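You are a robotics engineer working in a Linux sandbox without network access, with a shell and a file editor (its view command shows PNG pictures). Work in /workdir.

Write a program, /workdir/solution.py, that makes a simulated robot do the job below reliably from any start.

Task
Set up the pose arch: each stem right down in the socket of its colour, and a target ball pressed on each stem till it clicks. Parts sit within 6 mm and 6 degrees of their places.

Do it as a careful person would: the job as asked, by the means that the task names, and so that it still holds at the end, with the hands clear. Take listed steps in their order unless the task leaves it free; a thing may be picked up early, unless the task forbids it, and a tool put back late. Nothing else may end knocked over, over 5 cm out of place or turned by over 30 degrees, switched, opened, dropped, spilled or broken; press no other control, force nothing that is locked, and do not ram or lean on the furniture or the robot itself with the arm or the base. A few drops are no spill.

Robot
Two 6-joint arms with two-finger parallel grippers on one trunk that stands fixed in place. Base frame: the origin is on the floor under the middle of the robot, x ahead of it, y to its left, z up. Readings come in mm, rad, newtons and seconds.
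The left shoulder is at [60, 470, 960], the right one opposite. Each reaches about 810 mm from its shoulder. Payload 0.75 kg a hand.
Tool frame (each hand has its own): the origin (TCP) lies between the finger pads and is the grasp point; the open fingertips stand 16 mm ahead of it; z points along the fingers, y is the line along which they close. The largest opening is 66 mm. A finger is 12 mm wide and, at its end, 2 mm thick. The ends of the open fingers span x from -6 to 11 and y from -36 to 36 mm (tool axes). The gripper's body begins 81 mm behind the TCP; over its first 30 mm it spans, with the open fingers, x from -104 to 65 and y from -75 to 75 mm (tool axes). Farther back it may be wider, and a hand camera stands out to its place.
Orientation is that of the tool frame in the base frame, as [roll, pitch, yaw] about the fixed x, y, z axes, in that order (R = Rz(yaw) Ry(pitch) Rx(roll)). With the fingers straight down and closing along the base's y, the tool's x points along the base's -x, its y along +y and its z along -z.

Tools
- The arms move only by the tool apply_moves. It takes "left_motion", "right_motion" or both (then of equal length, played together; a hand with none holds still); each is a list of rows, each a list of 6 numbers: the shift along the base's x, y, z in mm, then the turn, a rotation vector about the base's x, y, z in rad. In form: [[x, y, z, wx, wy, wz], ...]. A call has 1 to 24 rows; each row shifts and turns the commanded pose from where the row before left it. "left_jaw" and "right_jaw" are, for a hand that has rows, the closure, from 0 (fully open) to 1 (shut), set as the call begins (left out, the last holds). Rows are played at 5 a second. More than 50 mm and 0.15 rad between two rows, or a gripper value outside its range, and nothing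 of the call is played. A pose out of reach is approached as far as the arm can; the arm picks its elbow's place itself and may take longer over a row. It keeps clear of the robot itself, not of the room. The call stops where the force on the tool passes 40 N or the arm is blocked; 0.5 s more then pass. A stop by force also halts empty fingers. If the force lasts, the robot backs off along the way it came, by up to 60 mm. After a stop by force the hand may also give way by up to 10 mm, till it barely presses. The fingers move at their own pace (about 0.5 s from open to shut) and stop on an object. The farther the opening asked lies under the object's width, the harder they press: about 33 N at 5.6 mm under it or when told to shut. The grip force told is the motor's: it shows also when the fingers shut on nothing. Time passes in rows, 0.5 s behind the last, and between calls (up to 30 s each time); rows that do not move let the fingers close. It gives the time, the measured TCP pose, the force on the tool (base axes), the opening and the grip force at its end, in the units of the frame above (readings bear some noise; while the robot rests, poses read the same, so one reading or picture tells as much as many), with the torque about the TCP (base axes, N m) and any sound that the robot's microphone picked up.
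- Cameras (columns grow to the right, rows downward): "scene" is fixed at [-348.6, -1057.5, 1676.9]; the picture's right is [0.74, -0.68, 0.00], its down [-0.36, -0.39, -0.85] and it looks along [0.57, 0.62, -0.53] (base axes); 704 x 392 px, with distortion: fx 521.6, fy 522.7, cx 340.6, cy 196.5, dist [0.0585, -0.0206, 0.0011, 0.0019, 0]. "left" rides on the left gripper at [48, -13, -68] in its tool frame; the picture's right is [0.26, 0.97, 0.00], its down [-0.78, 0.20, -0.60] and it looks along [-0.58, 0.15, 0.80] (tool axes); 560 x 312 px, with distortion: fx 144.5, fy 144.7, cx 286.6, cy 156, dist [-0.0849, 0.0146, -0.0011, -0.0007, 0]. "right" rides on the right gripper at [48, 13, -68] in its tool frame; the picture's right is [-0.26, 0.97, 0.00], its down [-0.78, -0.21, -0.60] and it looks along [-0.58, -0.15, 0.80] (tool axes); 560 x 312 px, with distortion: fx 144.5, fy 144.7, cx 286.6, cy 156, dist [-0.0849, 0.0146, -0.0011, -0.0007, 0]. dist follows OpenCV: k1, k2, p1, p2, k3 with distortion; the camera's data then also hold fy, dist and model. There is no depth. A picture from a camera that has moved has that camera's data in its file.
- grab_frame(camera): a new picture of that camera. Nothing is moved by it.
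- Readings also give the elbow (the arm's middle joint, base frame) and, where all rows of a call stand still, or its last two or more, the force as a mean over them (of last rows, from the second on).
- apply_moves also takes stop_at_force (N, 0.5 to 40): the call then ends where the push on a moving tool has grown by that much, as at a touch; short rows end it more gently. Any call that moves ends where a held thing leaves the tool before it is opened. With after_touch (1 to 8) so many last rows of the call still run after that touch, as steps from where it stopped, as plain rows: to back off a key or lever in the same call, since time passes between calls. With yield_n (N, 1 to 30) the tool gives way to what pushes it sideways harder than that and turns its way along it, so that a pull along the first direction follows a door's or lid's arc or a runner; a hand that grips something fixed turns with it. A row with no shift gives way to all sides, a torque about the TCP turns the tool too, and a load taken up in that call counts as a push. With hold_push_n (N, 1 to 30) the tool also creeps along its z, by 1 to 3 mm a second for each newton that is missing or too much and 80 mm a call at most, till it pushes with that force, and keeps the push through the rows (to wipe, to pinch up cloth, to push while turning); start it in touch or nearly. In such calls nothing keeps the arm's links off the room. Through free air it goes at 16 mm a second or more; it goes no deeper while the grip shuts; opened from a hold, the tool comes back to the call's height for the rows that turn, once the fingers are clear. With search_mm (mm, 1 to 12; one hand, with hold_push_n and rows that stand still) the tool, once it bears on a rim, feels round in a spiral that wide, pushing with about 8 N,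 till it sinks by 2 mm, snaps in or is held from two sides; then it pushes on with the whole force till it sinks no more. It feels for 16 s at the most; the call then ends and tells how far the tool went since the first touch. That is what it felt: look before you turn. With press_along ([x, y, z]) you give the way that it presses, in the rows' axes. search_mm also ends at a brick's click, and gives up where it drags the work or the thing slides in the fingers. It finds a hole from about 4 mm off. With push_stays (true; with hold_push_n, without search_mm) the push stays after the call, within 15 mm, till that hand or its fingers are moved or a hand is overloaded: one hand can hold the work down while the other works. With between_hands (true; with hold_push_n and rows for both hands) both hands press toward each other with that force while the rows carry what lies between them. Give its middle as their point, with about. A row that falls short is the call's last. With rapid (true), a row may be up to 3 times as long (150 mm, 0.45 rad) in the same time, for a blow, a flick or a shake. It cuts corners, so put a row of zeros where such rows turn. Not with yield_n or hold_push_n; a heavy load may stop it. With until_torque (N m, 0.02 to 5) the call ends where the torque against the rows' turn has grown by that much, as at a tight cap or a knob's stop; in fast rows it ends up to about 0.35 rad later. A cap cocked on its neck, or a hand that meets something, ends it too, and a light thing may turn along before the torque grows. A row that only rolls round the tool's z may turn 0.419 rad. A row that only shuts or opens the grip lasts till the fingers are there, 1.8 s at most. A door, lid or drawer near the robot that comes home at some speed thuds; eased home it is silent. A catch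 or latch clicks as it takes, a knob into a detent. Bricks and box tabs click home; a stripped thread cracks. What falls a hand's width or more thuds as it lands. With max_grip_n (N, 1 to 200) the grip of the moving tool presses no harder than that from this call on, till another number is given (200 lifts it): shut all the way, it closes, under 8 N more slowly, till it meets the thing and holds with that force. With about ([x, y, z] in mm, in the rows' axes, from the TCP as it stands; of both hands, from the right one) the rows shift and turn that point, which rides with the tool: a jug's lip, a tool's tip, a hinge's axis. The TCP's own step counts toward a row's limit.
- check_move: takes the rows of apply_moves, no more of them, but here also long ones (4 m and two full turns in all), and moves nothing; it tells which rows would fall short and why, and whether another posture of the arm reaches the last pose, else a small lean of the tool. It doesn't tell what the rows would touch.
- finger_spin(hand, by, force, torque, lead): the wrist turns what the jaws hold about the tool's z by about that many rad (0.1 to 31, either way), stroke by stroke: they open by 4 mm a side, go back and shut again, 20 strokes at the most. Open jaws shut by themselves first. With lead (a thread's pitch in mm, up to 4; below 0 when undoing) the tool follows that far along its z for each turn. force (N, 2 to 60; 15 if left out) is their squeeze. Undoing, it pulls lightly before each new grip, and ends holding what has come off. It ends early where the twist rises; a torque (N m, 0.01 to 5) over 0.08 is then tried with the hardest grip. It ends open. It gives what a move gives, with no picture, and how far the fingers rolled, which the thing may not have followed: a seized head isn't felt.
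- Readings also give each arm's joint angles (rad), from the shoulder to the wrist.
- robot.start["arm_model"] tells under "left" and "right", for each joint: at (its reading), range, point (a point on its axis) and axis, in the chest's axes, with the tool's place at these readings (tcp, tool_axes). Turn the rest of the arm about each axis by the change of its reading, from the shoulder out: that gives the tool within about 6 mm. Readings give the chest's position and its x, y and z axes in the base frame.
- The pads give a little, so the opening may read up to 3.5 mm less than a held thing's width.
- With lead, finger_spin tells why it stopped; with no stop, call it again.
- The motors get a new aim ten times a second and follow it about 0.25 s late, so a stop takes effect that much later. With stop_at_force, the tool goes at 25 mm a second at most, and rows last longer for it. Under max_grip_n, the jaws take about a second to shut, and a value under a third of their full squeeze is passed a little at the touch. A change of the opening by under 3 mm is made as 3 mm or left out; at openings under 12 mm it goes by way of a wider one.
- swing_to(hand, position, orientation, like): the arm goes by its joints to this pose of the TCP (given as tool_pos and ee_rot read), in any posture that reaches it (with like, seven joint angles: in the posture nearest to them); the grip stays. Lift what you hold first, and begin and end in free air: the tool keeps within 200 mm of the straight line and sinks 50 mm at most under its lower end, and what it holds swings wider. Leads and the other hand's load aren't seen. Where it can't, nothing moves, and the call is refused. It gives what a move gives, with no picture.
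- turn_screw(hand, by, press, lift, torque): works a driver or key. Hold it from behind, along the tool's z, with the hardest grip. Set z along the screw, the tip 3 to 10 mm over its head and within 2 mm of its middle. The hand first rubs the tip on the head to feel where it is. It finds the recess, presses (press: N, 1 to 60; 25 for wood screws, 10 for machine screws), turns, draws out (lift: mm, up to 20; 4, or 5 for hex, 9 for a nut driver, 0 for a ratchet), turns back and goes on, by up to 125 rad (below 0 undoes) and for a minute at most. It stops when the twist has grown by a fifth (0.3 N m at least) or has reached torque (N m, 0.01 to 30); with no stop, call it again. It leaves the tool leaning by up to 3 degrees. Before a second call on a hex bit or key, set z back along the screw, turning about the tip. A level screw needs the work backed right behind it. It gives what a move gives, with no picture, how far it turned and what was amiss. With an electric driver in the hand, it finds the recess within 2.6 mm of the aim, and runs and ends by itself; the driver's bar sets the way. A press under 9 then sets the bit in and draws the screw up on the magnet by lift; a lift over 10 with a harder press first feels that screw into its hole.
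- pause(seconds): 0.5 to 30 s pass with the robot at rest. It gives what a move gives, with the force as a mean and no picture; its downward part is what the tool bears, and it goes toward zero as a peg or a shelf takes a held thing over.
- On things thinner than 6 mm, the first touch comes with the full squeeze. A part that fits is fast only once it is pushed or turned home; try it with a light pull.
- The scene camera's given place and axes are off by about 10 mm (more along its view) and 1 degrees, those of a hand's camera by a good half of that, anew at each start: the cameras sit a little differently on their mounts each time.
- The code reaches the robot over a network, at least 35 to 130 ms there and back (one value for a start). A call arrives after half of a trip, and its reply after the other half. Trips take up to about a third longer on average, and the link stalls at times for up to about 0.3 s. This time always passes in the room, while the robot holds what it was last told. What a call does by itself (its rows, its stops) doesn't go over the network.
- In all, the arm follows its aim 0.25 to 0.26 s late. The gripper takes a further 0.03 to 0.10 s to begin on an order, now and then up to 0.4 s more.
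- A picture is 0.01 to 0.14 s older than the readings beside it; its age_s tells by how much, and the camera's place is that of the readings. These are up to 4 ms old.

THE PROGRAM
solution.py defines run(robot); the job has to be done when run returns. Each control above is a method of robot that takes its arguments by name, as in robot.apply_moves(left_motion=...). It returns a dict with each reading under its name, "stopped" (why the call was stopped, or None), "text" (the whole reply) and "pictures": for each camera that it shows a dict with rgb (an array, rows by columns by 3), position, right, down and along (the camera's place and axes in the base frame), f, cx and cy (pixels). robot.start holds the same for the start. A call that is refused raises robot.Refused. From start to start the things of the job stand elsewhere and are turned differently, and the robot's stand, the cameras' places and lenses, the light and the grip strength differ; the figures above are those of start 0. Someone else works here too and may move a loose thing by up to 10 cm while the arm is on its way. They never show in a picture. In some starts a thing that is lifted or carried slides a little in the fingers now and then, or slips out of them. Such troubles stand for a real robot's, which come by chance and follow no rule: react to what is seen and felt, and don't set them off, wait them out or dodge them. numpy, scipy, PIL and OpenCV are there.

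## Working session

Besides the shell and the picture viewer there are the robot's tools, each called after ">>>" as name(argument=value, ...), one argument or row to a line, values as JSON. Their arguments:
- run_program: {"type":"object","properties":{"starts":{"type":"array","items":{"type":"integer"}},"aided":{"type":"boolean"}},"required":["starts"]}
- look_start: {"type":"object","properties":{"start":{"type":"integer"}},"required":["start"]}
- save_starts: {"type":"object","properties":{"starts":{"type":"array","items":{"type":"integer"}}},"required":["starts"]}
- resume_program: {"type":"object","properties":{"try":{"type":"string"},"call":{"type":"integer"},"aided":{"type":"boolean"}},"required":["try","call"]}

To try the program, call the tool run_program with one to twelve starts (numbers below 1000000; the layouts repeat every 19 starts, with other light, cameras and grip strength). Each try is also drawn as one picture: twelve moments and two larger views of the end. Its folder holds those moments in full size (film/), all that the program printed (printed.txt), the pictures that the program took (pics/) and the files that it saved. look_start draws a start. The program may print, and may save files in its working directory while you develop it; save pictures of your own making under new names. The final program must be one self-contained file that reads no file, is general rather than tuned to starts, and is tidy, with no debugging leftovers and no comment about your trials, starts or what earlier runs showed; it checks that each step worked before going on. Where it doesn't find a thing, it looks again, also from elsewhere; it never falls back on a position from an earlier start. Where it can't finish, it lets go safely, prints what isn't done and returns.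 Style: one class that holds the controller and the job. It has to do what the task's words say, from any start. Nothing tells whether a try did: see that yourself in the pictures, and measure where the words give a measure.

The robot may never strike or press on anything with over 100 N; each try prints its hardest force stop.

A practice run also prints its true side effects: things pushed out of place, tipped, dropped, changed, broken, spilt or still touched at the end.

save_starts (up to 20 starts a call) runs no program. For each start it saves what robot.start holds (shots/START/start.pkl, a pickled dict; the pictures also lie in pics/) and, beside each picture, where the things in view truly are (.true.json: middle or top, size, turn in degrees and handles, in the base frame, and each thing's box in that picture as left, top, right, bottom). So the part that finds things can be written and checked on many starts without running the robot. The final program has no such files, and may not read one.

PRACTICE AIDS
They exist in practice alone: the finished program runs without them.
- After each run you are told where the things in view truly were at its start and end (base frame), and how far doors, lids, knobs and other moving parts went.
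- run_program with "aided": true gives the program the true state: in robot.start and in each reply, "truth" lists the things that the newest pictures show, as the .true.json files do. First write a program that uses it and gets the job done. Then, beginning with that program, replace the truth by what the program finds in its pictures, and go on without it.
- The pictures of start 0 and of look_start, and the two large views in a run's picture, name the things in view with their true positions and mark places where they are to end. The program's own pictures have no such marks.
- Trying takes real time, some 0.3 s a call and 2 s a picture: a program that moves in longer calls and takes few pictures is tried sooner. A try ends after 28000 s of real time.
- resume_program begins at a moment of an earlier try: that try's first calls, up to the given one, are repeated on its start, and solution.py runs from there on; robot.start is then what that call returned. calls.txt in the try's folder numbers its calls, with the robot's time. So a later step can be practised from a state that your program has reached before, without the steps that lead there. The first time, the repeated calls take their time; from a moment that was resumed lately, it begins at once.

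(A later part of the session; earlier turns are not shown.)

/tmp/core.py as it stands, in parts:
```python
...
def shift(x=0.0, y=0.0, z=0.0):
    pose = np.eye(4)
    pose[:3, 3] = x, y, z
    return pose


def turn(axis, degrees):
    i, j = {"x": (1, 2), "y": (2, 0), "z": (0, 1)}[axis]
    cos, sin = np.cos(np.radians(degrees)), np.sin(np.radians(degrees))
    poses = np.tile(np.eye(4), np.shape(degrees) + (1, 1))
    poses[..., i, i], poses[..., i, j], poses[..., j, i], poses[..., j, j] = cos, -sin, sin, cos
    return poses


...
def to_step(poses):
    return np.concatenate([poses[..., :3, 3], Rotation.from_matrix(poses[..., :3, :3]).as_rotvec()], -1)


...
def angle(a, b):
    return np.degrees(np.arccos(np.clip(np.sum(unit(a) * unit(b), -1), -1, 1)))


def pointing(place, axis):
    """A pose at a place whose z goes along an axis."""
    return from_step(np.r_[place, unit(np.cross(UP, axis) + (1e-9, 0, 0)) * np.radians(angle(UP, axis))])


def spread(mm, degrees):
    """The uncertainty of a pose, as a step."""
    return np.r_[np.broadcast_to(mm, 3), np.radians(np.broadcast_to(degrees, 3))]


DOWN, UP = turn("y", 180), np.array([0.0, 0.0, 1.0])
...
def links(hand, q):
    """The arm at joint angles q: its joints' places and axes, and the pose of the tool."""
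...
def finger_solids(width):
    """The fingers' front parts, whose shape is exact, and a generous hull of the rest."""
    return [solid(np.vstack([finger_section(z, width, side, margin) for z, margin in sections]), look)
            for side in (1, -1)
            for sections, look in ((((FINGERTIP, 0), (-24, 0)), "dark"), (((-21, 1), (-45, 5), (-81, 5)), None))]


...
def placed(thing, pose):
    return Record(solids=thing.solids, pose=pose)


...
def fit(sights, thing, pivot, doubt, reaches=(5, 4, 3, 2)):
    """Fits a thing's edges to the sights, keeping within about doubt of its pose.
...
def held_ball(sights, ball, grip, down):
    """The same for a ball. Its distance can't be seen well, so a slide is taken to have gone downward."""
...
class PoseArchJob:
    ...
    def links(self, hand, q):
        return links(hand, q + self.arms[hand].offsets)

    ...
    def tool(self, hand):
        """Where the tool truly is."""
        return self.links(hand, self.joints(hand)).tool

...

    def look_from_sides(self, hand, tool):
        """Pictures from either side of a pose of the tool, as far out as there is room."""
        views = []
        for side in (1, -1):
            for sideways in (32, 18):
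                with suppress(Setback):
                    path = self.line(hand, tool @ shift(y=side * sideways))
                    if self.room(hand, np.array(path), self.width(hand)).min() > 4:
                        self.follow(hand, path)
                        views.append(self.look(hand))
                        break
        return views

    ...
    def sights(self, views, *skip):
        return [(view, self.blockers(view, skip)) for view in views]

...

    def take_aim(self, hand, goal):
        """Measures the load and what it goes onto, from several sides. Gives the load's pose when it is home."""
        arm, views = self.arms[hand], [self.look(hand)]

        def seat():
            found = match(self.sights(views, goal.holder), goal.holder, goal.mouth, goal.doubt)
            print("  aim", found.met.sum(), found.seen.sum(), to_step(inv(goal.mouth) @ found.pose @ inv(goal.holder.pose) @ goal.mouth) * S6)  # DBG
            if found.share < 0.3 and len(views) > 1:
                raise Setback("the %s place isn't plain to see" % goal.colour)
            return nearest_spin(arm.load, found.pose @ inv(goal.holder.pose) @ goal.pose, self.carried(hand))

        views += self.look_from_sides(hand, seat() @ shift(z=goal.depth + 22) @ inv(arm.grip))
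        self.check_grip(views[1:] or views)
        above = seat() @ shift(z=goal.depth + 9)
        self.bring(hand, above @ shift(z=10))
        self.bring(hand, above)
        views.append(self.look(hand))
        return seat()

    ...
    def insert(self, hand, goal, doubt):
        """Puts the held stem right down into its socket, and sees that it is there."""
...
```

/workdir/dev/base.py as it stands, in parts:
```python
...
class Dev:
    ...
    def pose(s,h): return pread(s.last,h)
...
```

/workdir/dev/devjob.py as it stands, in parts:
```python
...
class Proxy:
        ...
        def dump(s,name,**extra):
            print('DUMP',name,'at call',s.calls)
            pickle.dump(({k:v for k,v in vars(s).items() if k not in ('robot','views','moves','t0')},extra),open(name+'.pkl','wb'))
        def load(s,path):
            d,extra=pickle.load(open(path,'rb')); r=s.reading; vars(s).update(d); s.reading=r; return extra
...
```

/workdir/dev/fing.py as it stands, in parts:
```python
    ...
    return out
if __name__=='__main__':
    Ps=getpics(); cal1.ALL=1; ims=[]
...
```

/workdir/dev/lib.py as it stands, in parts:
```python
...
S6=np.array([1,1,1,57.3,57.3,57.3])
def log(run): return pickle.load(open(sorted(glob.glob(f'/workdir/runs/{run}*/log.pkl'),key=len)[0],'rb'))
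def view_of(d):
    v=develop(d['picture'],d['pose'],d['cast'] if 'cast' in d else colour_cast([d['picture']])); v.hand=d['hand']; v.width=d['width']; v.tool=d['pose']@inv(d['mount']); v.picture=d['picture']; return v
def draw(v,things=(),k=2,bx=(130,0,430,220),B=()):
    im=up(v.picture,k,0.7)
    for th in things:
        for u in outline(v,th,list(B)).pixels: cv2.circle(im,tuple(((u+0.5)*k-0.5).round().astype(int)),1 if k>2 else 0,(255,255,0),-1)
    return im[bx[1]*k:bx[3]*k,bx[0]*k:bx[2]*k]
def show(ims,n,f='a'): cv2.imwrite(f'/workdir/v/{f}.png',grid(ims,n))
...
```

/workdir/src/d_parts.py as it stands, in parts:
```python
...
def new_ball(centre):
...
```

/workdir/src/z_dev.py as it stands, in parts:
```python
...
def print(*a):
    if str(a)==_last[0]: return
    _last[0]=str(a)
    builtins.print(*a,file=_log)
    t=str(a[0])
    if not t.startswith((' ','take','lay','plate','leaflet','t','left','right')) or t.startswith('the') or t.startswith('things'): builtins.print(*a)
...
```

```bash
cd /workdir && sed -n 262,290p runs/032_start381/log.txt | grep -v "stops so" | cut -c1-120 | head -32; echo; grep -n "was blocked" runs/032_start381/log.txt | cut -c1-60; python3 - <<'E'
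import glob,re
import numpy as np
# force step at which the snap came
out=[]
for f in sorted(glob.glob('/workdir/runs/03[0-2]*/log.txt')+glob.glob('/workdir/runs/029*/log.txt')):
    L=open(f).read().split('\n')
    for i,l in enumerate(L):
        if 'PECK' in l and ' ball ' in l and ' in ' in l:
            p=[x for x in L[i-4:i] if x.startswith('   push')][-1].split()
            out.append(int(p[2]))
print(np.unique(out,return_counts=True))
E
```

```text
   push 2.5 0 [ 3.41 -3.94 20.43] -1.9
   push 4.5 0 [ 3.   -4.38 20.83] -1.0
   push 6.5 0 [ 2.75 -3.16 20.68] 1.1
  PECK yellow right ball 4 miss spot 0.74 -0.09 at -2.12 -5.37 z 20.68 slope 0.34 474
   push 2.5 0 [ 3.7  -4.39 36.97] -2.9
   push 4.5 0 [ 2.54 -3.7  35.07] -2.6
   push 2.5 0 [ 2.54 -3.31 35.39] -1.3
   push 4.5 0 [ 2.71 -3.31 36.06] -0.4
   push 6.5 0 [ 1.99 -4.19 34.99] -0.8

249:   #460 text: stops so far: 1 | stopped in row 3 (right 
250:the right arm stopped in row 3 (right hand): the arm was
452:   #606 text: stops so far: 2 | stopped in row 3 (right 
453:the right arm stopped in row 3 (right hand): the arm was
(array([12, 16, 20, 28]), array([70, 33,  1,  1]))
```

```bash
cd /workdir && grep -n "PECK\|^take\|^lay\|  grip\|  aim\|stopped\|crowned" runs/032_start381/log.txt | grep -v "text:" | awk -F: '$1>225 && $1<660' | cut -c1-150 | head -60; cat > /tmp/r8.py <<'E'
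import sys; sys.path.insert(0,'/workdir/dev')
from lib import *
V,M=log('032_start381')
for m in M:
    if 456<=m[0]<=476:
        h=m[1]; a=links(h,m[3]).tool; c=links(h,m[4]).tool
        print(m[0],m[7],a[:3,3],'cmd-meas',c[:3,3]-a[:3,3],'dq',(1000*(m[4]-m[3])).round(),m[5][:3],m[6])
E
python3 /tmp/r8.py
```

```text
230:  PECK yellow right ball 1 miss spot -1.02 -0.13 at -1.20 0.44 z 8.32 slope 0.34 430
234:  PECK yellow right ball 2 miss spot -0.03 -0.25 at -0.20 -0.70 z 8.82 slope 0.34 438
250:the right arm stopped in row 3 (right hand): the arm was blocked; the commanded pose is now the measured one
251:  PECK yellow right ball 3 miss spot -2.05 -0.26 at -1.97 -0.09 z 0.13 slope 0.34 460
269:  PECK yellow right ball 4 miss spot 0.74 -0.09 at -2.12 -5.37 z 20.68 slope 0.34 474
296:  PECK yellow right ball 5 miss spot 0.74 -0.09 at -2.24 -6.30 z 36.36 slope 0.34 492
313:  PECK yellow right ball 6 miss spot 0.74 -0.09 at -1.92 -5.90 z 53.94 slope 0.34 505
330:  PECK yellow right ball 7 miss spot 0.74 -0.09 at -2.11 -6.18 z 70.54 slope 0.34 518
347:  PECK yellow right ball 8 miss spot 0.74 -0.09 at -1.52 -5.60 z 87.72 slope 0.34 531
364:  PECK yellow right ball 9 miss spot 0.74 -0.09 at -0.89 -4.90 z 105.71 slope 0.34 544
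381:  PECK yellow right ball 10 miss spot 0.74 -0.09 at -1.70 -5.07 z 122.72 slope 0.34 557
398:  PECK yellow right ball 11 miss spot 0.74 -0.09 at -1.07 -5.89 z 143.74 slope 0.34 570
403:  aim 19.0 24.0 [-0.28  2.49 -0.97 -0.15 -0.18  1.13]
406:  grip 0.60 [-0.13  0.05  0.05 -0.04  0.05  0.19] 
407:  aim 91.0 118.0 [-2.05  1.64  0.71 -0.56 -0.28  1.12]
410:  aim 145.0 178.0 [-2.25  1.55  0.84 -0.06 -0.96  1.49]
422:  PECK yellow right ball 0 miss spot -0.49 0.07 at -0.33 1.31 z 8.73 slope 0.33 589
453:the right arm stopped in row 3 (right hand): the arm was blocked; the commanded pose is now the measured one
454:  PECK yellow right ball 1 miss spot -1.27 -0.07 at -1.25 0.54 z 1.22 slope 0.33 606
472:  PECK yellow right ball 2 miss spot 0.21 -0.28 at -3.60 -5.12 z 16.71 slope 0.33 620
489:  PECK yellow right ball 3 miss spot 0.21 -0.28 at -4.29 -7.51 z 27.56 slope 0.33 633
506:  PECK yellow right ball 4 miss spot 0.21 -0.28 at -4.32 -7.46 z 40.11 slope 0.33 646
523:  PECK yellow right ball 5 miss spot 0.21 -0.28 at -3.32 -7.13 z 53.56 slope 0.33 659
540:  PECK yellow right ball 6 miss spot 0.21 -0.28 at -3.19 -7.41 z 63.94 slope 0.33 672
557:  PECK yellow right ball 7 miss spot 0.21 -0.28 at -3.00 -6.47 z 75.15 slope 0.33 685
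574:  PECK yellow right ball 8 miss spot 0.21 -0.28 at -3.28 -6.73 z 86.36 slope 0.33 698
591:  PECK yellow right ball 9 miss spot 0.21 -0.28 at -3.35 -5.66 z 97.02 slope 0.33 711
608:  PECK yellow right ball 10 miss spot 0.21 -0.28 at -2.65 -5.44 z 108.82 slope 0.33 724
625:  PECK yellow right ball 11 miss spot 0.21 -0.28 at -2.72 -5.80 z 119.13 slope 0.33 737
628:lay ball right [-215.    -42.     26.62 -110.41  110.41   29.58] 739
631:  grip 0.67 [ 0.08 -0.06  0.11  0.36  0.07 -0.66] 
650:take ball right [   3.      0.      6.5    -0.   -105.01   -0.  ] [0.86 0.48 2.02 0.06 0.78 2.5 ] 766
456 follow [465.7 -14.2 910.1] cmd-meas [ 17.19 -23.53 -12.67] dq [-46.   7.  17.  13.  -7.   8.] [-3.8  2.4 11.4] 25.9
457 follow [466.1 -14.3 909.8] cmd-meas [ 26.5  -37.01 -20.41] dq [-70.  15.  23.  25.  -7.   2.] [-6.2  5.1 12.5] 25.9
458 follow [466.5 -14.4 909.4] cmd-meas [ 35.4  -50.9  -28.28] dq [-96.  23.  30.  32.  -7.   2.] [-8.7  8.2 16.9] 25.9
459 follow [467.3 -14.8 909.6] cmd-meas [ 43.51 -64.97 -36.6 ] dq [-120.   33.   35.   44.   -4.   -3.] [-12.7   6.4  21.1] 25.9
460 follow [466.  -13.4 909.2] cmd-meas [0. 0. 0.] dq [0. 0. 0. 0. 0. 0.] [-0.9 -0.6 -0.1] 25.9
461 jaws [465.4 -12.3 911.3] cmd-meas [ 1.82  1.37 15.49] dq [ -2. -22.  -4.  -6.   2.   6.] [-1.2  1.5 -5.2] 25.9
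462 follow [465.   -9.5 932.7] cmd-meas [-2.76  5.29 14.57] dq [  8. -20.  -8.   1.  -2.  -3.] [-0.7 -1.3 -5.6] 25.9
463 follow [460.1 -10.9 928.5] cmd-meas [-4.86  1.99 -2.71] dq [ 8. -0.  9. -6. -1. 10.] [3.1 2.4 1.9] 25.9
464 follow [459.2 -10.4 927.5] cmd-meas [-4.2   1.81 -2.04] dq [ 8. -1.  4.  8. -2. -6.] [1.2 3.3 0.6] 25.9
465 follow [459.2 -11.5 926.5] cmd-meas [-4.2   2.91 -1.04] dq [ 7. -1.  5. -8. -3.  0.] [ 0.7  0.2 -1.4] 25.9
466 follow [459.1 -11.1 926.7] cmd-meas [-4.1   2.52 -1.23] dq [ 7. -1.  5. -5. -2.  4.] [1.6 1.6 0.6] 25.9
467 follow [459.  -11.1 926.7] cmd-meas [-4.    2.51 -1.24] dq [ 7. -1.  5. -6. -2.  5.] [ 0.8  2.4 -0.4] 25.9
468 follow [458.9 -11.  926.7] cmd-meas [-3.9   2.41 -1.24] dq [ 7.  0.  4. -3. -1.  4.] [0.4 1.2 0.9] 25.9
469 follow [458.8 -11.  926.6] cmd-meas [-3.68  2.25 -0.98] dq [ 7. -0.  4. -3.  1.  3.] [1.6 1.9 0.9] 25.9
470 follow [458.7 -11.  926.5] cmd-meas [-3.58  2.25 -0.88] dq [ 7. -0.  3. -3.  0.  3.] [ 1.6  0.6 -0.3] 25.9
471 follow [458.4 -11.2 926.4] cmd-meas [-3.28  2.45 -0.78] dq [ 7.  0.  2. -2. -0.  2.] [ 1.4  1.2 -0.4] 25.9
472 follow [458.6  -9.4 927.9] cmd-meas [-3.46  4.93  6.45] dq [10. -7. -6.  1.  2. -5.] [-0.7 -1.  -2. ] 25.9
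473 follow [458.3  -9.8 928.4] cmd-meas [-4.43  2.12  1.09] dq [ 7. -7.  7.  0. -4. -5.] [ 2.5  5.2 -2. ] 25.9
474 follow [457.6  -9.1 927.7] cmd-meas [-3.44  1.27  0.04] dq [ 6. -3.  6. -2.  2.  4.] [1.2 4.1 0.2] 25.9
475 follow [459.4  -7.3 944.4] cmd-meas [-3.14  4.47 13.89] dq [  7. -21.  -2.  -7.  -5.   5.] [-0.2 -1.4 -5.8] 25.9
476 follow [455.2  -7.1 942.3] cmd-meas [-4.54  1.98 -5.59] dq [ 8.  6.  5.  4. -1.  4.] [1.  2.9 1.8] 25.9
```

```bash
cd /workdir && sed -n '211,239p;436,452p' runs/032_start381/log.txt | grep -v "stops so" | grep -v "^   push [24].5 0 .*[ 1][0-9]\.[0-9]*\] " | cut -c1-130; sed -n 650,728p runs/032_start381/log.txt | grep -v "stops so" | cut -c1-130 | tail -32
```

```text
  crowned [43. 28. 17.] [44. 29. 21.] [-0.55 -1.34  0.39 -0.69 -1.5  -0.91]
take ball right [   3.      0.      6.5    -0.   -118.01   -0.  ] [0.35 0.33 2.33 0.1  0.59 0.69] 386
  change [ 1.44  0.41 -2.88  0.24 -4.19 -0.46]
  width 25.9 32.9
  grip 0.51 [-1.06  0.18 -0.56 -0.17  0.04  0.33] 
  aim 26.0 31.0 [-0.04  2.23 -0.27 -0.42 -0.23  0.77]
  grip 0.63 [ 1.44  0.24  1.01  0.03 -0.04 -0.06] 
  aim 102.0 129.0 [-1.84  1.53  0.78 -0.67 -0.05  0.75]
  aim 147.0 187.0 [-1.94  1.49  0.83 -0.46 -0.45  1.35]
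   push 2.5 0 [-0.17  0.64 10.  ] 2.9
   push 2.5 0 [-0.1   1.35  8.8 ] 2.8
  PECK yellow right ball 0 miss spot -0.50 0.06 at 0.03 1.30 z 8.65 slope 0.34 421
  PECK yellow right ball 1 miss spot -1.02 -0.13 at -1.20 0.44 z 8.32 slope 0.34 430
  PECK yellow right ball 2 miss spot -0.03 -0.25 at -0.20 -0.70 z 8.82 slope 0.34 438
   push 4.284409897808132 0 [ 0.95 -0.72  2.19] 2.0
   push 3.0 0 [ 1.05 -0.47  2.08] 2.9
   push 3.0 4 [ 2.04 -2.36  1.38] 6.0
   push 3.0 8 [ 2.61 -3.12  0.25] 10.0
   push 3.0 8 [ 1.94 -3.15 -0.13] 11.4
   push 3.0 12 [ 2.62 -3.98 -0.63] 14.5
   push 3.0 16 [ 2.85 -4.34 -0.83] 20.7
   push 3.0 20 [ 2.99 -4.59 -1.06] 25.6
take ball right [   3.      0.      6.5    -0.   -105.01   -0.  ] [0.86 0.48 2.02 0.06 0.78 2.5 ] 766
  change [ 0.27 -0.17 -0.54  0.16  4.44 -0.59]
  width 25.9 33.6
  grip 0.63 [-0.93  0.23 -0.48  0.17  0.02 -0.73] 
  aim 25.0 30.0 [-0.43  1.91 -0.5  -0.21 -0.37  0.64]
  grip 0.77 [ 0.84  0.03  0.75  0.05  0.25 -0.3 ] 
  aim 80.0 103.0 [-2.36  1.05  0.59  0.04 -0.51  0.81]
  aim 123.0 156.0 [-2.36  1.1   0.57 -0.11 -1.02  1.07]
   push 2.5 0 [ 0.21  0.59 11.68] 3.0
   push 2.5 0 [-0.4   0.91  8.65] 2.2
   push 2.5 0 [0.23 1.92 8.35] 3.1
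   push 4.5 0 [0.23 1.63 8.11] 4.6
  PECK yellow right ball 0 miss spot -0.50 0.07 at -0.45 2.00 z 8.11 slope 0.09 795
   push 2.5 0 [-0.07  0.86  8.59] 2.8
   push 2.5 0 [-0.06  1.    8.6 ] 4.1
   push 4.5 0 [0.16 1.16 8.48] 4.7
  PECK yellow right ball 1 miss spot -0.78 -0.14 at -0.62 -0.59 z 8.48 slope 0.09 801
   push 2.5 0 [-0.49  0.58 11.1 ] 4.2
   push 2.5 0 [-0.48  0.88  8.66] 3.0
   push 2.5 0 [0.23 1.4  8.42] 3.0
   push 4.5 0 [0.24 1.8  8.42] 4.0
  PECK yellow right ball 2 miss spot -1.49 0.21 at -0.97 -0.09 z 8.42 slope 0.09 807
   push 2.5 0 [-0.3   0.32  8.79] 3.5
   push 2.5 0 [ 0.38 -0.05  7.9 ] 3.4
   push 4.5 0 [ 0.15 -0.07  5.  ] 3.9
   push 4.999879771737142 0 [0.02 1.12 1.02] 2.4
   push 3.0 0 [0.19 1.03 0.96] 4.0
   push 3.0 4 [ 1.   -2.16  0.41] 8.9
   push 3.0 8 [ 0.95 -1.9  -0.43] 11.0
   push 3.0 12 [ 1.28 -2.11 -0.81] 16.0
  PECK yellow right ball 3 in spot 0.78 0.14 at 0.16 -0.88 z -0.81 slope 0.09 818
  lost ball [-41.4  102.62 160.03]
```

```bash
cd /workdir && cat > /tmp/r9.py <<'E'
import sys; sys.path.insert(0,'/workdir/dev')
from lib import *
ims=[]
for run,lo,hi in (('032_start381',395,585),('032_start389',640,740)):
    V,M=log(run)
    for d in V:
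        if lo<d['call']<hi and d['load']=='ball' and d['by'][0] in('take_aim',):
            v=view_of(d); b=new_ball(np.zeros(3)); b.pose=v.tool@d['grip']
            ims.append(draw(v,[b],4,(235,40,345,160))); cv2.putText(ims[-1],'%s %d'%(run[-3:],d['call']),(5,15),0,0.5,(0,255,255),1)
            T=[t for t in d['truth'] if 'ball' in t['name'] and t['centre'][2]>850]
            print(run,d['call'],'grip',to_step(d['grip'])*S6,'axis',b.pose[:3,2],'tilt %.1f'%angle(b.pose[:3,2],UP),[(t['centre'],t['yaw'],t['tilt']) for t in T if norm(t['centre']-b.pose[:3,3])<20])
show(ims[:8],4)
E
python3 /tmp/r9.py | cut -c1-220
```

```text
032_start381 405 grip [   1.66    0.17    5.44    0.24 -118.1     0.59] axis [-0.32  0.3   0.9 ] tilt 26.2 [([421.0, -20.0, 952.0], -148.0, 25)]
032_start381 412 grip [   3.1     0.42    6.45    0.19 -118.15    0.52] axis [-0.33  0.32  0.89] tilt 27.2 [([469.0, -12.0, 915.0], -148.0, 26)]
032_start381 575 grip [   3.1     0.42    6.45    0.19 -118.15    0.52] axis [-0.33  0.3   0.9 ] tilt 26.4 [([423.0, -21.0, 964.0], -148.0, 24)]
032_start381 582 grip [   2.96    0.47    6.49    0.37 -118.1     0.68] axis [-0.32  0.32  0.89] tilt 27.0 [([466.0, -12.0, 912.0], -148.0, 26)]
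032_start389 648 grip [   3.59    0.29    7.01    0.18 -117.81    0.31] axis [ 0.   -0.61  0.79] tilt 37.7 [([575.0, -135.0, 899.0], 163.0, 46)]
032_start389 655 grip [   3.87    0.47    7.58    1.67 -117.82    2.55] axis [ 0.   -0.62  0.79] tilt 38.1 [([612.0, -114.0, 854.0], 163.0, 44)]
```

View /workdir/v/a.png

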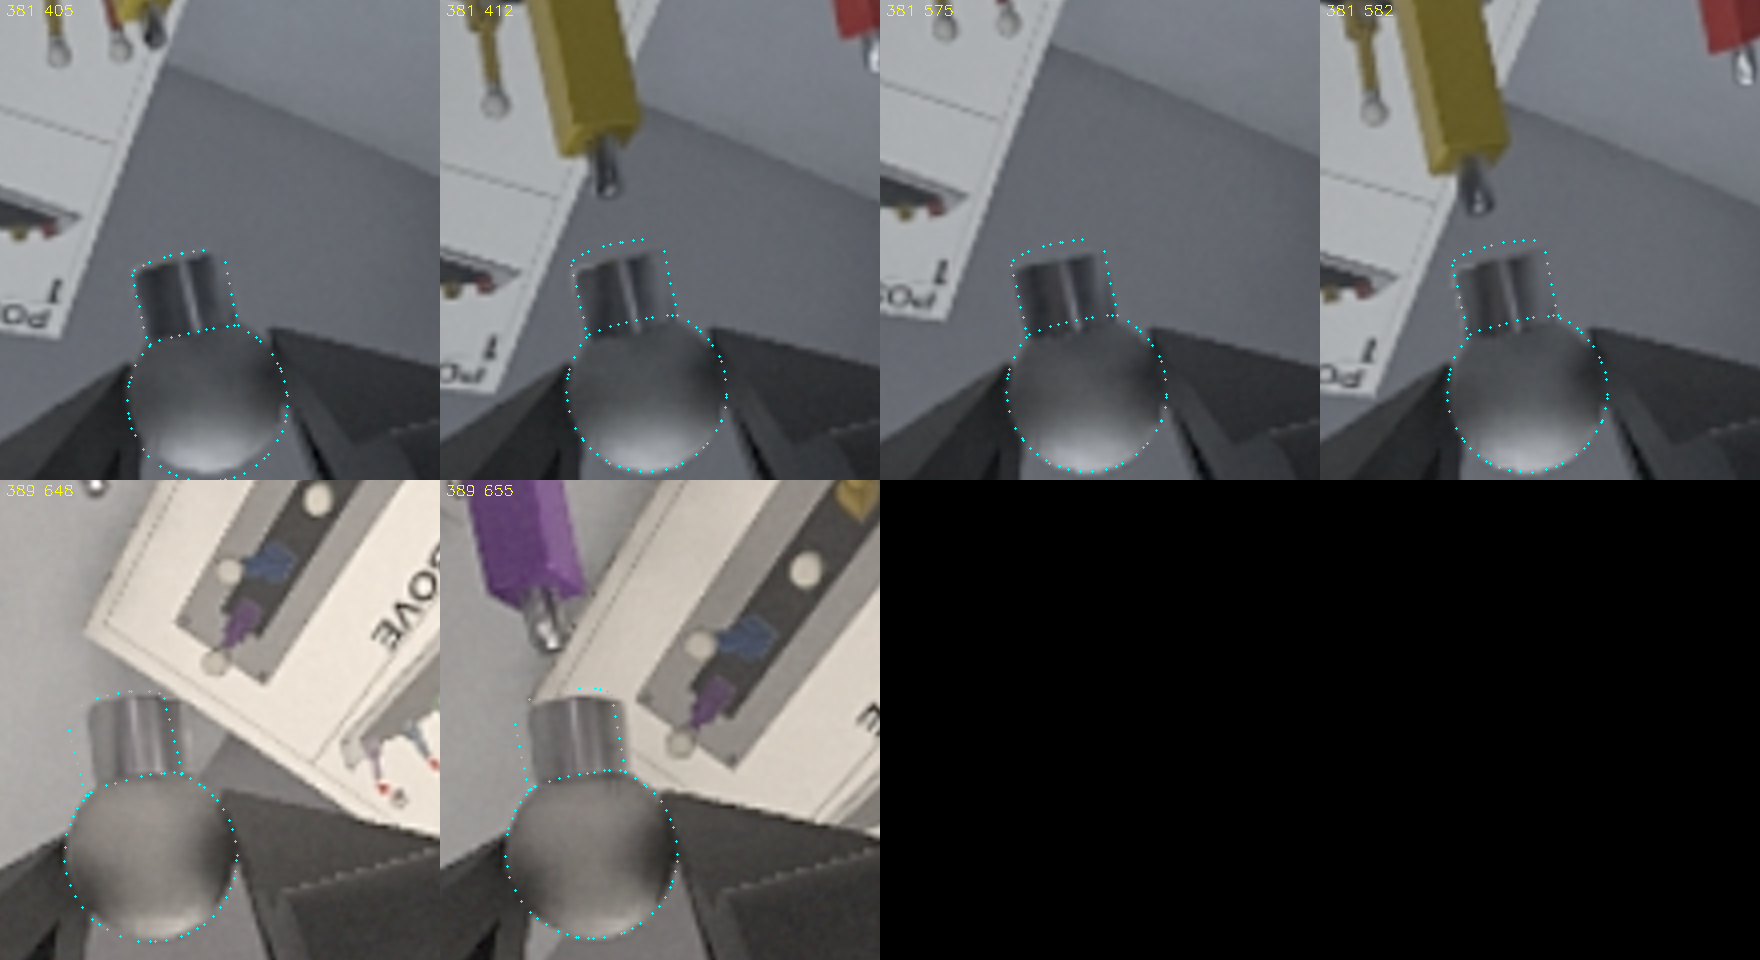

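```bash
cd /workdir && sed -n 36,71p src/b2_ball.py; sed -n 82,87p src/b2_ball.py; sed -n 96,115p src/b2_ball.py; cat /tmp/q2.py | head -30
```

```text
        centres = mean + width * random.normal(size=(150, 3))
        merit = -0.01 * (((centres - centre) / doubt) ** 2).sum(1)
        for view in views:
            pixel = norm(centre - view.pose[:3, 3]) / view.focal[0]
            pixels = project(view, limb(view, centres, BALL_RADIUS + 1.3 * np.array([-pixel, pixel]), 48))
            pale = sample(view.colours["pale"], pixels)
            merit += ((pale[:, 0] - pale[:, 1]) * in_frame(view, pixels[:, 1], 0)).mean(1)
        best = centres[np.argsort(-merit)[:15]]
        mean, width = best[:8].mean(0), 0.3 * width + best.std(0)
    return mean


def collar_evidence(view, centre, ways):
    """How much a picture shows a collar that points each of these ways from a ball's centre.

    The shiny collar is striped along its axis, and the stripes end where it does.
    """
    eye = view.pose[:3, 3] - centre
    facing = unit(eye - (ways @ eye)[:, None] * ways)
    across, along = np.linspace(-10, 10, 21), np.arange(13, COLLAR_END + 4.1)
    section = (across[:, None] * np.cross(ways, facing)[:, None]
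               + np.sqrt(np.maximum(COLLAR_RADIUS ** 2 - across ** 2, 0))[:, None] * facing[:, None])
    points = section[:, :, None] + along[:, None] * ways[:, None, None]
    pixels = project(view, centre + points)
    off_limb = norm(np.cross(unit(points - eye), eye), axis=-1) - BALL_RADIUS
    in_front = (off_limb < -1.5) & (points @ eye > 0)
    free = ((off_limb > 1.5) | in_front) & in_frame(view, pixels) & (sample(view.unmasked, pixels) > 0.5)
    grey = np.sqrt(np.maximum(sample(cv2.GaussianBlur(view.grey, (0, 0), 0.6), pixels), 0.01))
    stripes = np.diff(grey, axis=1) * free[:, 1:] * free[:, :-1]
    side, beyond = (np.abs(stripes[..., part].sum(2)).sum(1) for part in (along < COLLAR_END, along > COLLAR_END + 1))
    steps = np.abs(grey[..., 2:] - grey[..., :-2]) * free[..., 2:] * free[..., :-2]
    end = steps[:, np.abs(across) < COLLAR_RADIUS][..., along[1:-1] == COLLAR_END].sum((1, 2))
    cost = (free * (4 + 20 * in_front * sample(view.colours["pale"], pixels))).mean((1, 2))
    return (side - beyond) * norm(np.cross(ways, unit(eye)), axis=1) + 2 * end - cost


def likeliest(ways, evidence):
    """The mean of the ways round the best one."""
    near = angle(ways, ways[np.argmax(evidence)]) < 20
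    return unit((near * np.exp(evidence - evidence.max())) @ ways)


def held_ball(sights, ball, grip, down):
    """The same for a ball. Its distance can't be seen well, so a slide is taken to have gone downward."""
    def best(slides, turns):
        fits = []
        for slide, degrees in product(slides, turns):
            centre = grip[:3, 3] + slide
            pivot = pointing(centre, (centre - sights[0][0].pose[:3, 3]) * (1, 0, 1))
            start = shift(*centre) @ turn("y", degrees) @ shift(*-grip[:3, 3]) @ grip
            fits.append(fit(sights, placed(ball, start), pivot, spread((2, 0.2, 0.15), (0.8, 0.6, 0.8)), (4, 3, 2)))
            fits[-1].count -= 0.002 * abs(degrees) * fits[-1].count
        return max(fits, key=lambda found: found.count)

    stayed = best(np.outer((0, -1.5, 1.5), (0.86, 0, 0.5)), [0])
    if stayed.share > 0.7:
        return stayed
    slid = best(np.outer((0, 4, 7, 10), unit(down * (1, 0, 1))), (0, 12, -12, 25, -25, 40, -40))
    return slid if slid.count > 1.5 * stayed.count + 5 * len(sights) else stayed
import sys; sys.path.insert(0,'/workdir/dev')
from lib import *
ims=[]
for run in sys.argv[1:]:
  V,M=log(run)
  print(run)
  for i,d in enumerate(V):
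    if d['by'][:2]==['take_aim','press'] and i+1<len(V) and (V[i+1]['by'][0]!='take_aim' or V[i+1]['call']>d['call']+6):
        J=job_at(d); h=d['hand']
        tool=d['pose']@inv(d['mount']); ball=tool@d['grip']
        c=min(HUES,key=lambda c:norm(carry(J.stems[c].pose,[0,0,STEM_LENGTH[c]])-carry(ball,[0,0,-24])))
        goal=J.pin(c); views=[view_of(x) for x in V[i-3:i+1] if x['by'][0]=='take_aim' and x['call']>d['call']-12]
        f=match(J.sights(views,goal.holder),goal.holder,goal.mouth,goal.doubt); p=f.pose
        L=STEM_LENGTH[c]
        tb=min([t for t in d['truth'] if t['name']=='target ball'],key=lambda t:norm(np.array(t['centre'])-ball[:3,3]))
        ts=[t for t in d['truth'] if t['name']==c+' stem']
        if not ts: continue
        ts=ts[0]
        ax=socket_mouth(c)[:3,2]; tl=np.radians({'g':0,'y':26.7,'b':26.7,'r':37.1,'p':37.1}[c[0]]); ax=np.r_[unit(ax[:2])*np.sin(tl),np.cos(tl)]
        top=(np.array(ts['centre'])+ax*L/2)
        cam=d['pose'][:3,3]-carry(p,[0,0,L]); s=unit(cam-ax*(cam@ax)); a=np.cross(s,ax); B=np.array([s,a,ax])
        eb=ball[:3,3]-tb['centre']; es=carry(p,[0,0,L])-top
        print(d['call'],h,c[:6],'ball-stem err',B@(eb-es),'ball',B@eb,'stem',B@es,'tilt est %.1f true %d'%(angle(ball[:3,2],UP),tb['tilt']),'stem %.1f %d'%(angle(p[:3,2],UP),ts['tilt']),'grip',to_step(d['grip'])[:3],'slant %.0f'%angle(-d['grip'][:3,2],UP))
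        v=views[-1]
        ims.append(draw(v,[placed(J.arms[h].load,ball),placed(goal.holder,p)],4,(230,30,330,190)))
show(ims[:8],4)
```

```bash
cd /workdir && cat > /tmp/r10.py <<'E'
import sys; sys.path.insert(0,'/workdir/dev')
from lib import *
# collect every ball aim: the views used for the grip, true tilt, and outcome
D=[]
for f in sorted(glob.glob('/workdir/runs/03[12]*/log.pkl')+glob.glob('/workdir/runs/02[89]*/log.pkl')):
    V,M=pickle.load(open(f,'rb')); run=f.split('/')[-2]; L=open(f.replace('pkl','txt')).read().split('\n')
    pecks=[(int(l.split()[-1]),' in ' in l) for l in L if 'PECK' in l and ' ball ' in l]
    for i,d in enumerate(V):
        if d['by'][:2]==['take_aim','press'] and i>3 and V[i-1]['by'][0]=='look_from_sides' and d['truth']:
            vs=[x for x in V[i-3:i+1] if x['by'][0] in('take_aim','look_from_sides') and x['call']>d['call']-14]
            n=0
            for c,ok in pecks:
                if c>d['call']:
                    if ok: break
                    n+=1
            D.append((run,vs,n))
pickle.dump(D,open('/tmp/aims.pkl','wb')); print(len(D))
E=[]
for run,vs,n in D:
    d=vs[-1]; ball=d['pose']@inv(d['mount'])@d['grip']
    tb=min([t for t in d['truth'] if t['name']=='target ball'],key=lambda t:norm(np.array(t['centre'])-ball[:3,3]))
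    E.append((angle(ball[:3,2],UP)-tb['tilt'],n,tb['tilt']))
E=np.array(E); s=E[:,2]>15
print(np.sort(E[s,0]).round().astype(int)); print(np.sort(E[~s,0]).round().astype(int))
for lo,hi in((0,1.5),(1.5,3),(3,5),(5,20)): k=(abs(E[:,0])>=lo)&(abs(E[:,0])<hi); print(lo,hi,k.sum(),E[k,1].mean())
print(np.bincount(E[:,1].astype(int)))
E
python3 /tmp/r10.py
```

```text
Traceback (most recent call last):
  File "/tmp/r10.py", line 6, in <module>
    V,M=pickle.load(open(f,'rb')); run=f.split('/')[-2]; L=open(f.replace('pkl','txt')).read().split('\n')
                                                           ~~~~^^^^^^^^^^^^^^^^^^^^^^^^
FileNotFoundError: [Errno 2] No such file or directory: '/workdir/runs/028_start1/log.txt'
```

```bash
cd /workdir && sed -i "s#L=open(f.replace('pkl','txt')).read()#L=open(f.replace('pkl','txt') if os.path.exists(f.replace('pkl','txt')) else f.replace('log.pkl','printed.txt')).read()#" /tmp/r10.py && python3 /tmp/r10.py
```

```text
124
[-7 -6 -4 -4 -2 -2 -2 -2 -2 -2 -1 -1 -1 -1 -1 -1 -1 -1 -1 -1 -1 -1 -1 -1 -1 -1 -1 -1 -1  0  0  0  0  0  0  0  0  0  0  0  0  0  0  0  0  0  0  0  0  0  0  0  0  0  0  0  0  0  0  0  0  0  0  0  0  0
  0  0  0  0  0  0  0  0  0  0  1  1  1  1  1  1  1  1  1  1  1  1  1  2  2  2  2  2  2  2  3  3  3  3  5]
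[-6 -5 -3 -2 -2 -1 -1 -1  0  0  0  0  0  0  0  0  0  0  0  0  0  1  1]
0 1.5 97 2.6082474226804124
1.5 3 16 3.1875
3 5 6 4.5
5 20 5 5.4
[49 32 11  4  6  4  1  3  1  1  2  1  0  1  0  1  1  1  0  1  1  1  0  0  0  1  0  1]
```

```bash
cd /workdir && cat > /tmp/r11.py <<'E'
import sys; sys.path.insert(0,'/workdir/dev')
from lib import *
R=[]
for f in sorted(glob.glob('/workdir/runs/03[012]*/log.pkl')+glob.glob('/workdir/runs/029*/log.pkl')):
    V,M=pickle.load(open(f,'rb')); run=f.split('/')[-2]
    for k,m in enumerate(M):
        if m[7]=='follow' and k:
            h=m[1]; off=lambda m:(norm(links(m[1],m[4]).tool[:3,3]-links(m[1],m[3]).tool[:3,3]),(1000*(m[4]-m[3])).round())
            o,dq=off(m)
            if o>70 and o<200: R.append((o,run,m[0],dq,m[5][:3]))
            if o<0.01: print('STOP',run,m[0],'before',*off(M[k-1]),*off(M[k-2]),M[k-1][5][:3])
for r in sorted(R,key=lambda r:-r[0])[:10]: print(*r)
E
python3 /tmp/r11.py | cut -c1-200
```

```text
STOP 032_start381 460 before 86.33786139378451 [-120.   33.   35.   44.   -4.   -3.] 68.1406486535855 [-96.  23.  30.  32.  -7.   2.] [-12.7   6.4  21.1]
STOP 032_start381 606 before 85.53423158257947 [-118.   36.   30.   49.   -6.   -9.] 67.43040890998158 [-94.  26.  26.  33.  -8.  -6.] [-10.4  11.7  20.8]
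STOP 032_start383 164 before 18.64470313459756 [  4. -19. -14.   4.  -6.   2.] 17.544971429815217 [  4. -20. -11.   2.  10.   2.] [-4.6  7.3  0.6]
STOP 032_start383 519 before 13.329571512938683 [ -4.  -3. -29. -19.  10.  -1.] 8.499844048258593 [  0.   2. -27. -11.  16. -10.] [-10.6  -7.7   2.3]
STOP 032_start389 718 before 84.6249051247314 [118.  16.  18.   3. -34.  18.] 63.04781403130475 [ 88.   8.  17.  -6. -28.  23.] [  1.5 -15.6  16.9]
86.33786139378451 032_start381 459 [-120.   33.   35.   44.   -4.   -3.] [-12.7   6.4  21.1]
85.53423158257947 032_start381 605 [-118.   36.   30.   49.   -6.   -9.] [-10.4  11.7  20.8]
84.6249051247314 032_start389 717 [118.  16.  18.   3. -34.  18.] [  1.5 -15.6  16.9]
78.8069132652437 032_start383 1150 [-98.  37.  21.  44.   1.  -9.] [-7.7 10.9 16.3]
```

```bash
cd /workdir && cat > /tmp/r12.py <<'E'
import sys; sys.path.insert(0,'/workdir/dev')
from lib import *
D=pickle.load(open('/tmp/aims.pkl','rb')); ball=new_ball(np.zeros(3))
def prep(vs):
    side=[x for x in vs if x['by'][0]=='look_from_sides']; d=side[0]
    fingers=[Record(solids=finger_solids(d['width'])[::2],pose=np.eye(4))]
    S=[]
    for x in side:
        v=view_of(x); v.pose=x['mount']; S.append((v,fingers))
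    return S,d['grip'],-(d['pose']@inv(d['mount']))[2,:3]
def terr(vs,grip):
    d=vs[-1]; b=d['pose']@inv(d['mount'])@grip
    tb=min([t for t in d['truth'] if t['name']=='target ball'],key=lambda t:norm(np.array(t['centre'])-b[:3,3]))
    return angle(b[:3,2],UP)-tb['tilt']
def hb2(sights,ball,grip,down):
    def best(slides,turns,skews=(0,)):
        fits=[]
        for slide,degrees,skew in product(slides,turns,skews):
            centre=grip[:3,3]+slide
            pivot=pointing(centre,(centre-sights[0][0].pose[:3,3])*(1,0,1))
            start=pivot@turn('y',degrees)@turn('z',skew)@inv(pivot)@shift(*slide)@grip
            fits.append(fit(sights,placed(ball,start),pivot,spread((2,0.2,0.15),(0.8,0.6,0.8)),(4,3,2)))
            fits[-1].count-=(0.002*abs(degrees)+0.01*abs(skew))*fits[-1].count
        return max(fits,key=lambda f:f.count)
    return best(np.outer((0,-1.5,1.5),(0.86,0,0.5)),[0],(0,-6,6))
if __name__=='__main__':
    ims=[];E=[]
    for k,(run,vs,n) in enumerate(D):
        S,g,down=prep(vs)
        a=held_ball(S,ball,g,down); b=hb2(S,ball,g,down)
        ea,eb=terr(vs,a.pose),terr(vs,b.pose); E.append((ea,eb))
        if abs(ea)>2.8 or abs(eb)>2.8 or angle(a.pose[:3,2],b.pose[:3,2])>2 or n>9:
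            print(k,run,vs[-1]['call'],'miss',n,'err %.1f %.1f'%(ea,eb),'share %.2f %.2f'%(a.share,b.share),a.met,b.met,'diff %.1f'%angle(a.pose[:3,2],b.pose[:3,2]),'slant %.0f'%angle(-g[:3,2],UP))
            if abs(ea)>2.8 or n>9:
                ims.append(draw(S[0][0],[placed(ball,b.pose)],3,(235,35,345,165))); cv2.putText(ims[-1],'%d m%d e%.0f'%(k,n,eb),(5,15),0,0.5,(0,255,255),1)
    print(np.sqrt((np.array(E)**2).mean(0))); show(ims[:18],6)
E
python3 /tmp/r12.py | cut -c1-200
```

```text
1 028_start1 391 miss 17 err 0.4 0.4 share 0.71 0.71 [73. 49.] [73. 49.] diff 0.0 slant 62
16 029_start15 382 miss 0 err 0.7 1.9 share 0.58 0.65 [51. 44.] [59. 55.] diff 3.2 slant 75
41 031_start193 348 miss 0 err -6.5 -6.5 share 0.72 0.72 [69. 43.] [69. 43.] diff 0.0 slant 50
59 031_start198 504 miss 11 err -0.1 -0.1 share 0.83 0.83 [93. 70.] [93. 70.] diff 0.0 slant 75
62 031_start199 441 miss 0 err 3.2 3.2 share 0.81 0.81 [85. 47.] [85. 47.] diff 0.0 slant 50
64 031_start199 552 miss 1 err -4.2 -0.1 share 0.65 0.73 [77. 33.] [81. 38.] diff 4.4 slant 62
72 031_start201 364 miss 0 err 2.8 2.8 share 0.75 0.75 [73. 47.] [73. 47.] diff 0.0 slant 62
74 031_start201 489 miss 1 err -7.4 -1.5 share 0.62 0.76 [58. 46.] [61. 65.] diff 6.0 slant 75
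77 031_start203 392 miss 0 err 3.3 3.3 share 0.86 0.86 [96. 58.] [96. 58.] diff 0.0 slant 62
79 031_start203 522 miss 25 err -0.9 -0.9 share 0.83 0.83 [87. 60.] [87. 60.] diff 0.0 slant 76
80 031_start203 607 miss 13 err -1.4 -1.4 share 0.62 0.62 [57. 53.] [57. 53.] diff 0.0 slant 75
83 031_start204 365 miss 2 err -3.1 -3.1 share 0.82 0.82 [88. 59.] [88. 59.] diff 0.0 slant 75
88 031_start208 391 miss 10 err -5.4 -5.4 share 0.72 0.72 [72. 43.] [72. 43.] diff 0.0 slant 75
89 031_start208 505 miss 20 err 3.1 3.1 share 0.51 0.51 [52. 30.] [52. 30.] diff 0.0 slant 62
90 031_start208 583 miss 8 err 1.8 -0.6 share 0.55 0.61 [50. 35.] [59. 33.] diff 2.9 slant 62
101 032_start381 412 miss 27 err 1.2 1.2 share 0.63 0.63 [62. 27.] [62. 27.] diff 0.0 slant 62
102 032_start381 582 miss 15 err 1.0 1.0 share 0.60 0.60 [61. 24.] [61. 24.] diff 0.0 slant 62
105 032_start383 753 miss 19 err -0.4 -0.4 share 0.91 0.91 [101.  65.] [101.  65.] diff 0.0 slant 50
107 032_start383 960 miss 21 err -2.1 -2.1 share 0.65 0.65 [71. 44.] [71. 44.] diff 0.0 slant 75
109 032_start383 1223 miss 10 err 1.5 1.5 share 0.78 0.78 [75. 49.] [75. 49.] diff 0.0 slant 75
116 032_start389 534 miss 0 err 5.3 5.3 share 0.90 0.90 [83. 54.] [83. 54.] diff 0.0 slant 50
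118 032_start389 655 miss 16 err -5.9 -1.2 share 0.74 0.83 [74. 37.] [73. 52.] diff 4.9 slant 62
119 032_start389 817 miss 4 err -3.9 0.4 share 0.76 0.87 [72. 41.] [71. 59.] diff 4.4 slant 62
[1.7  1.42]
```

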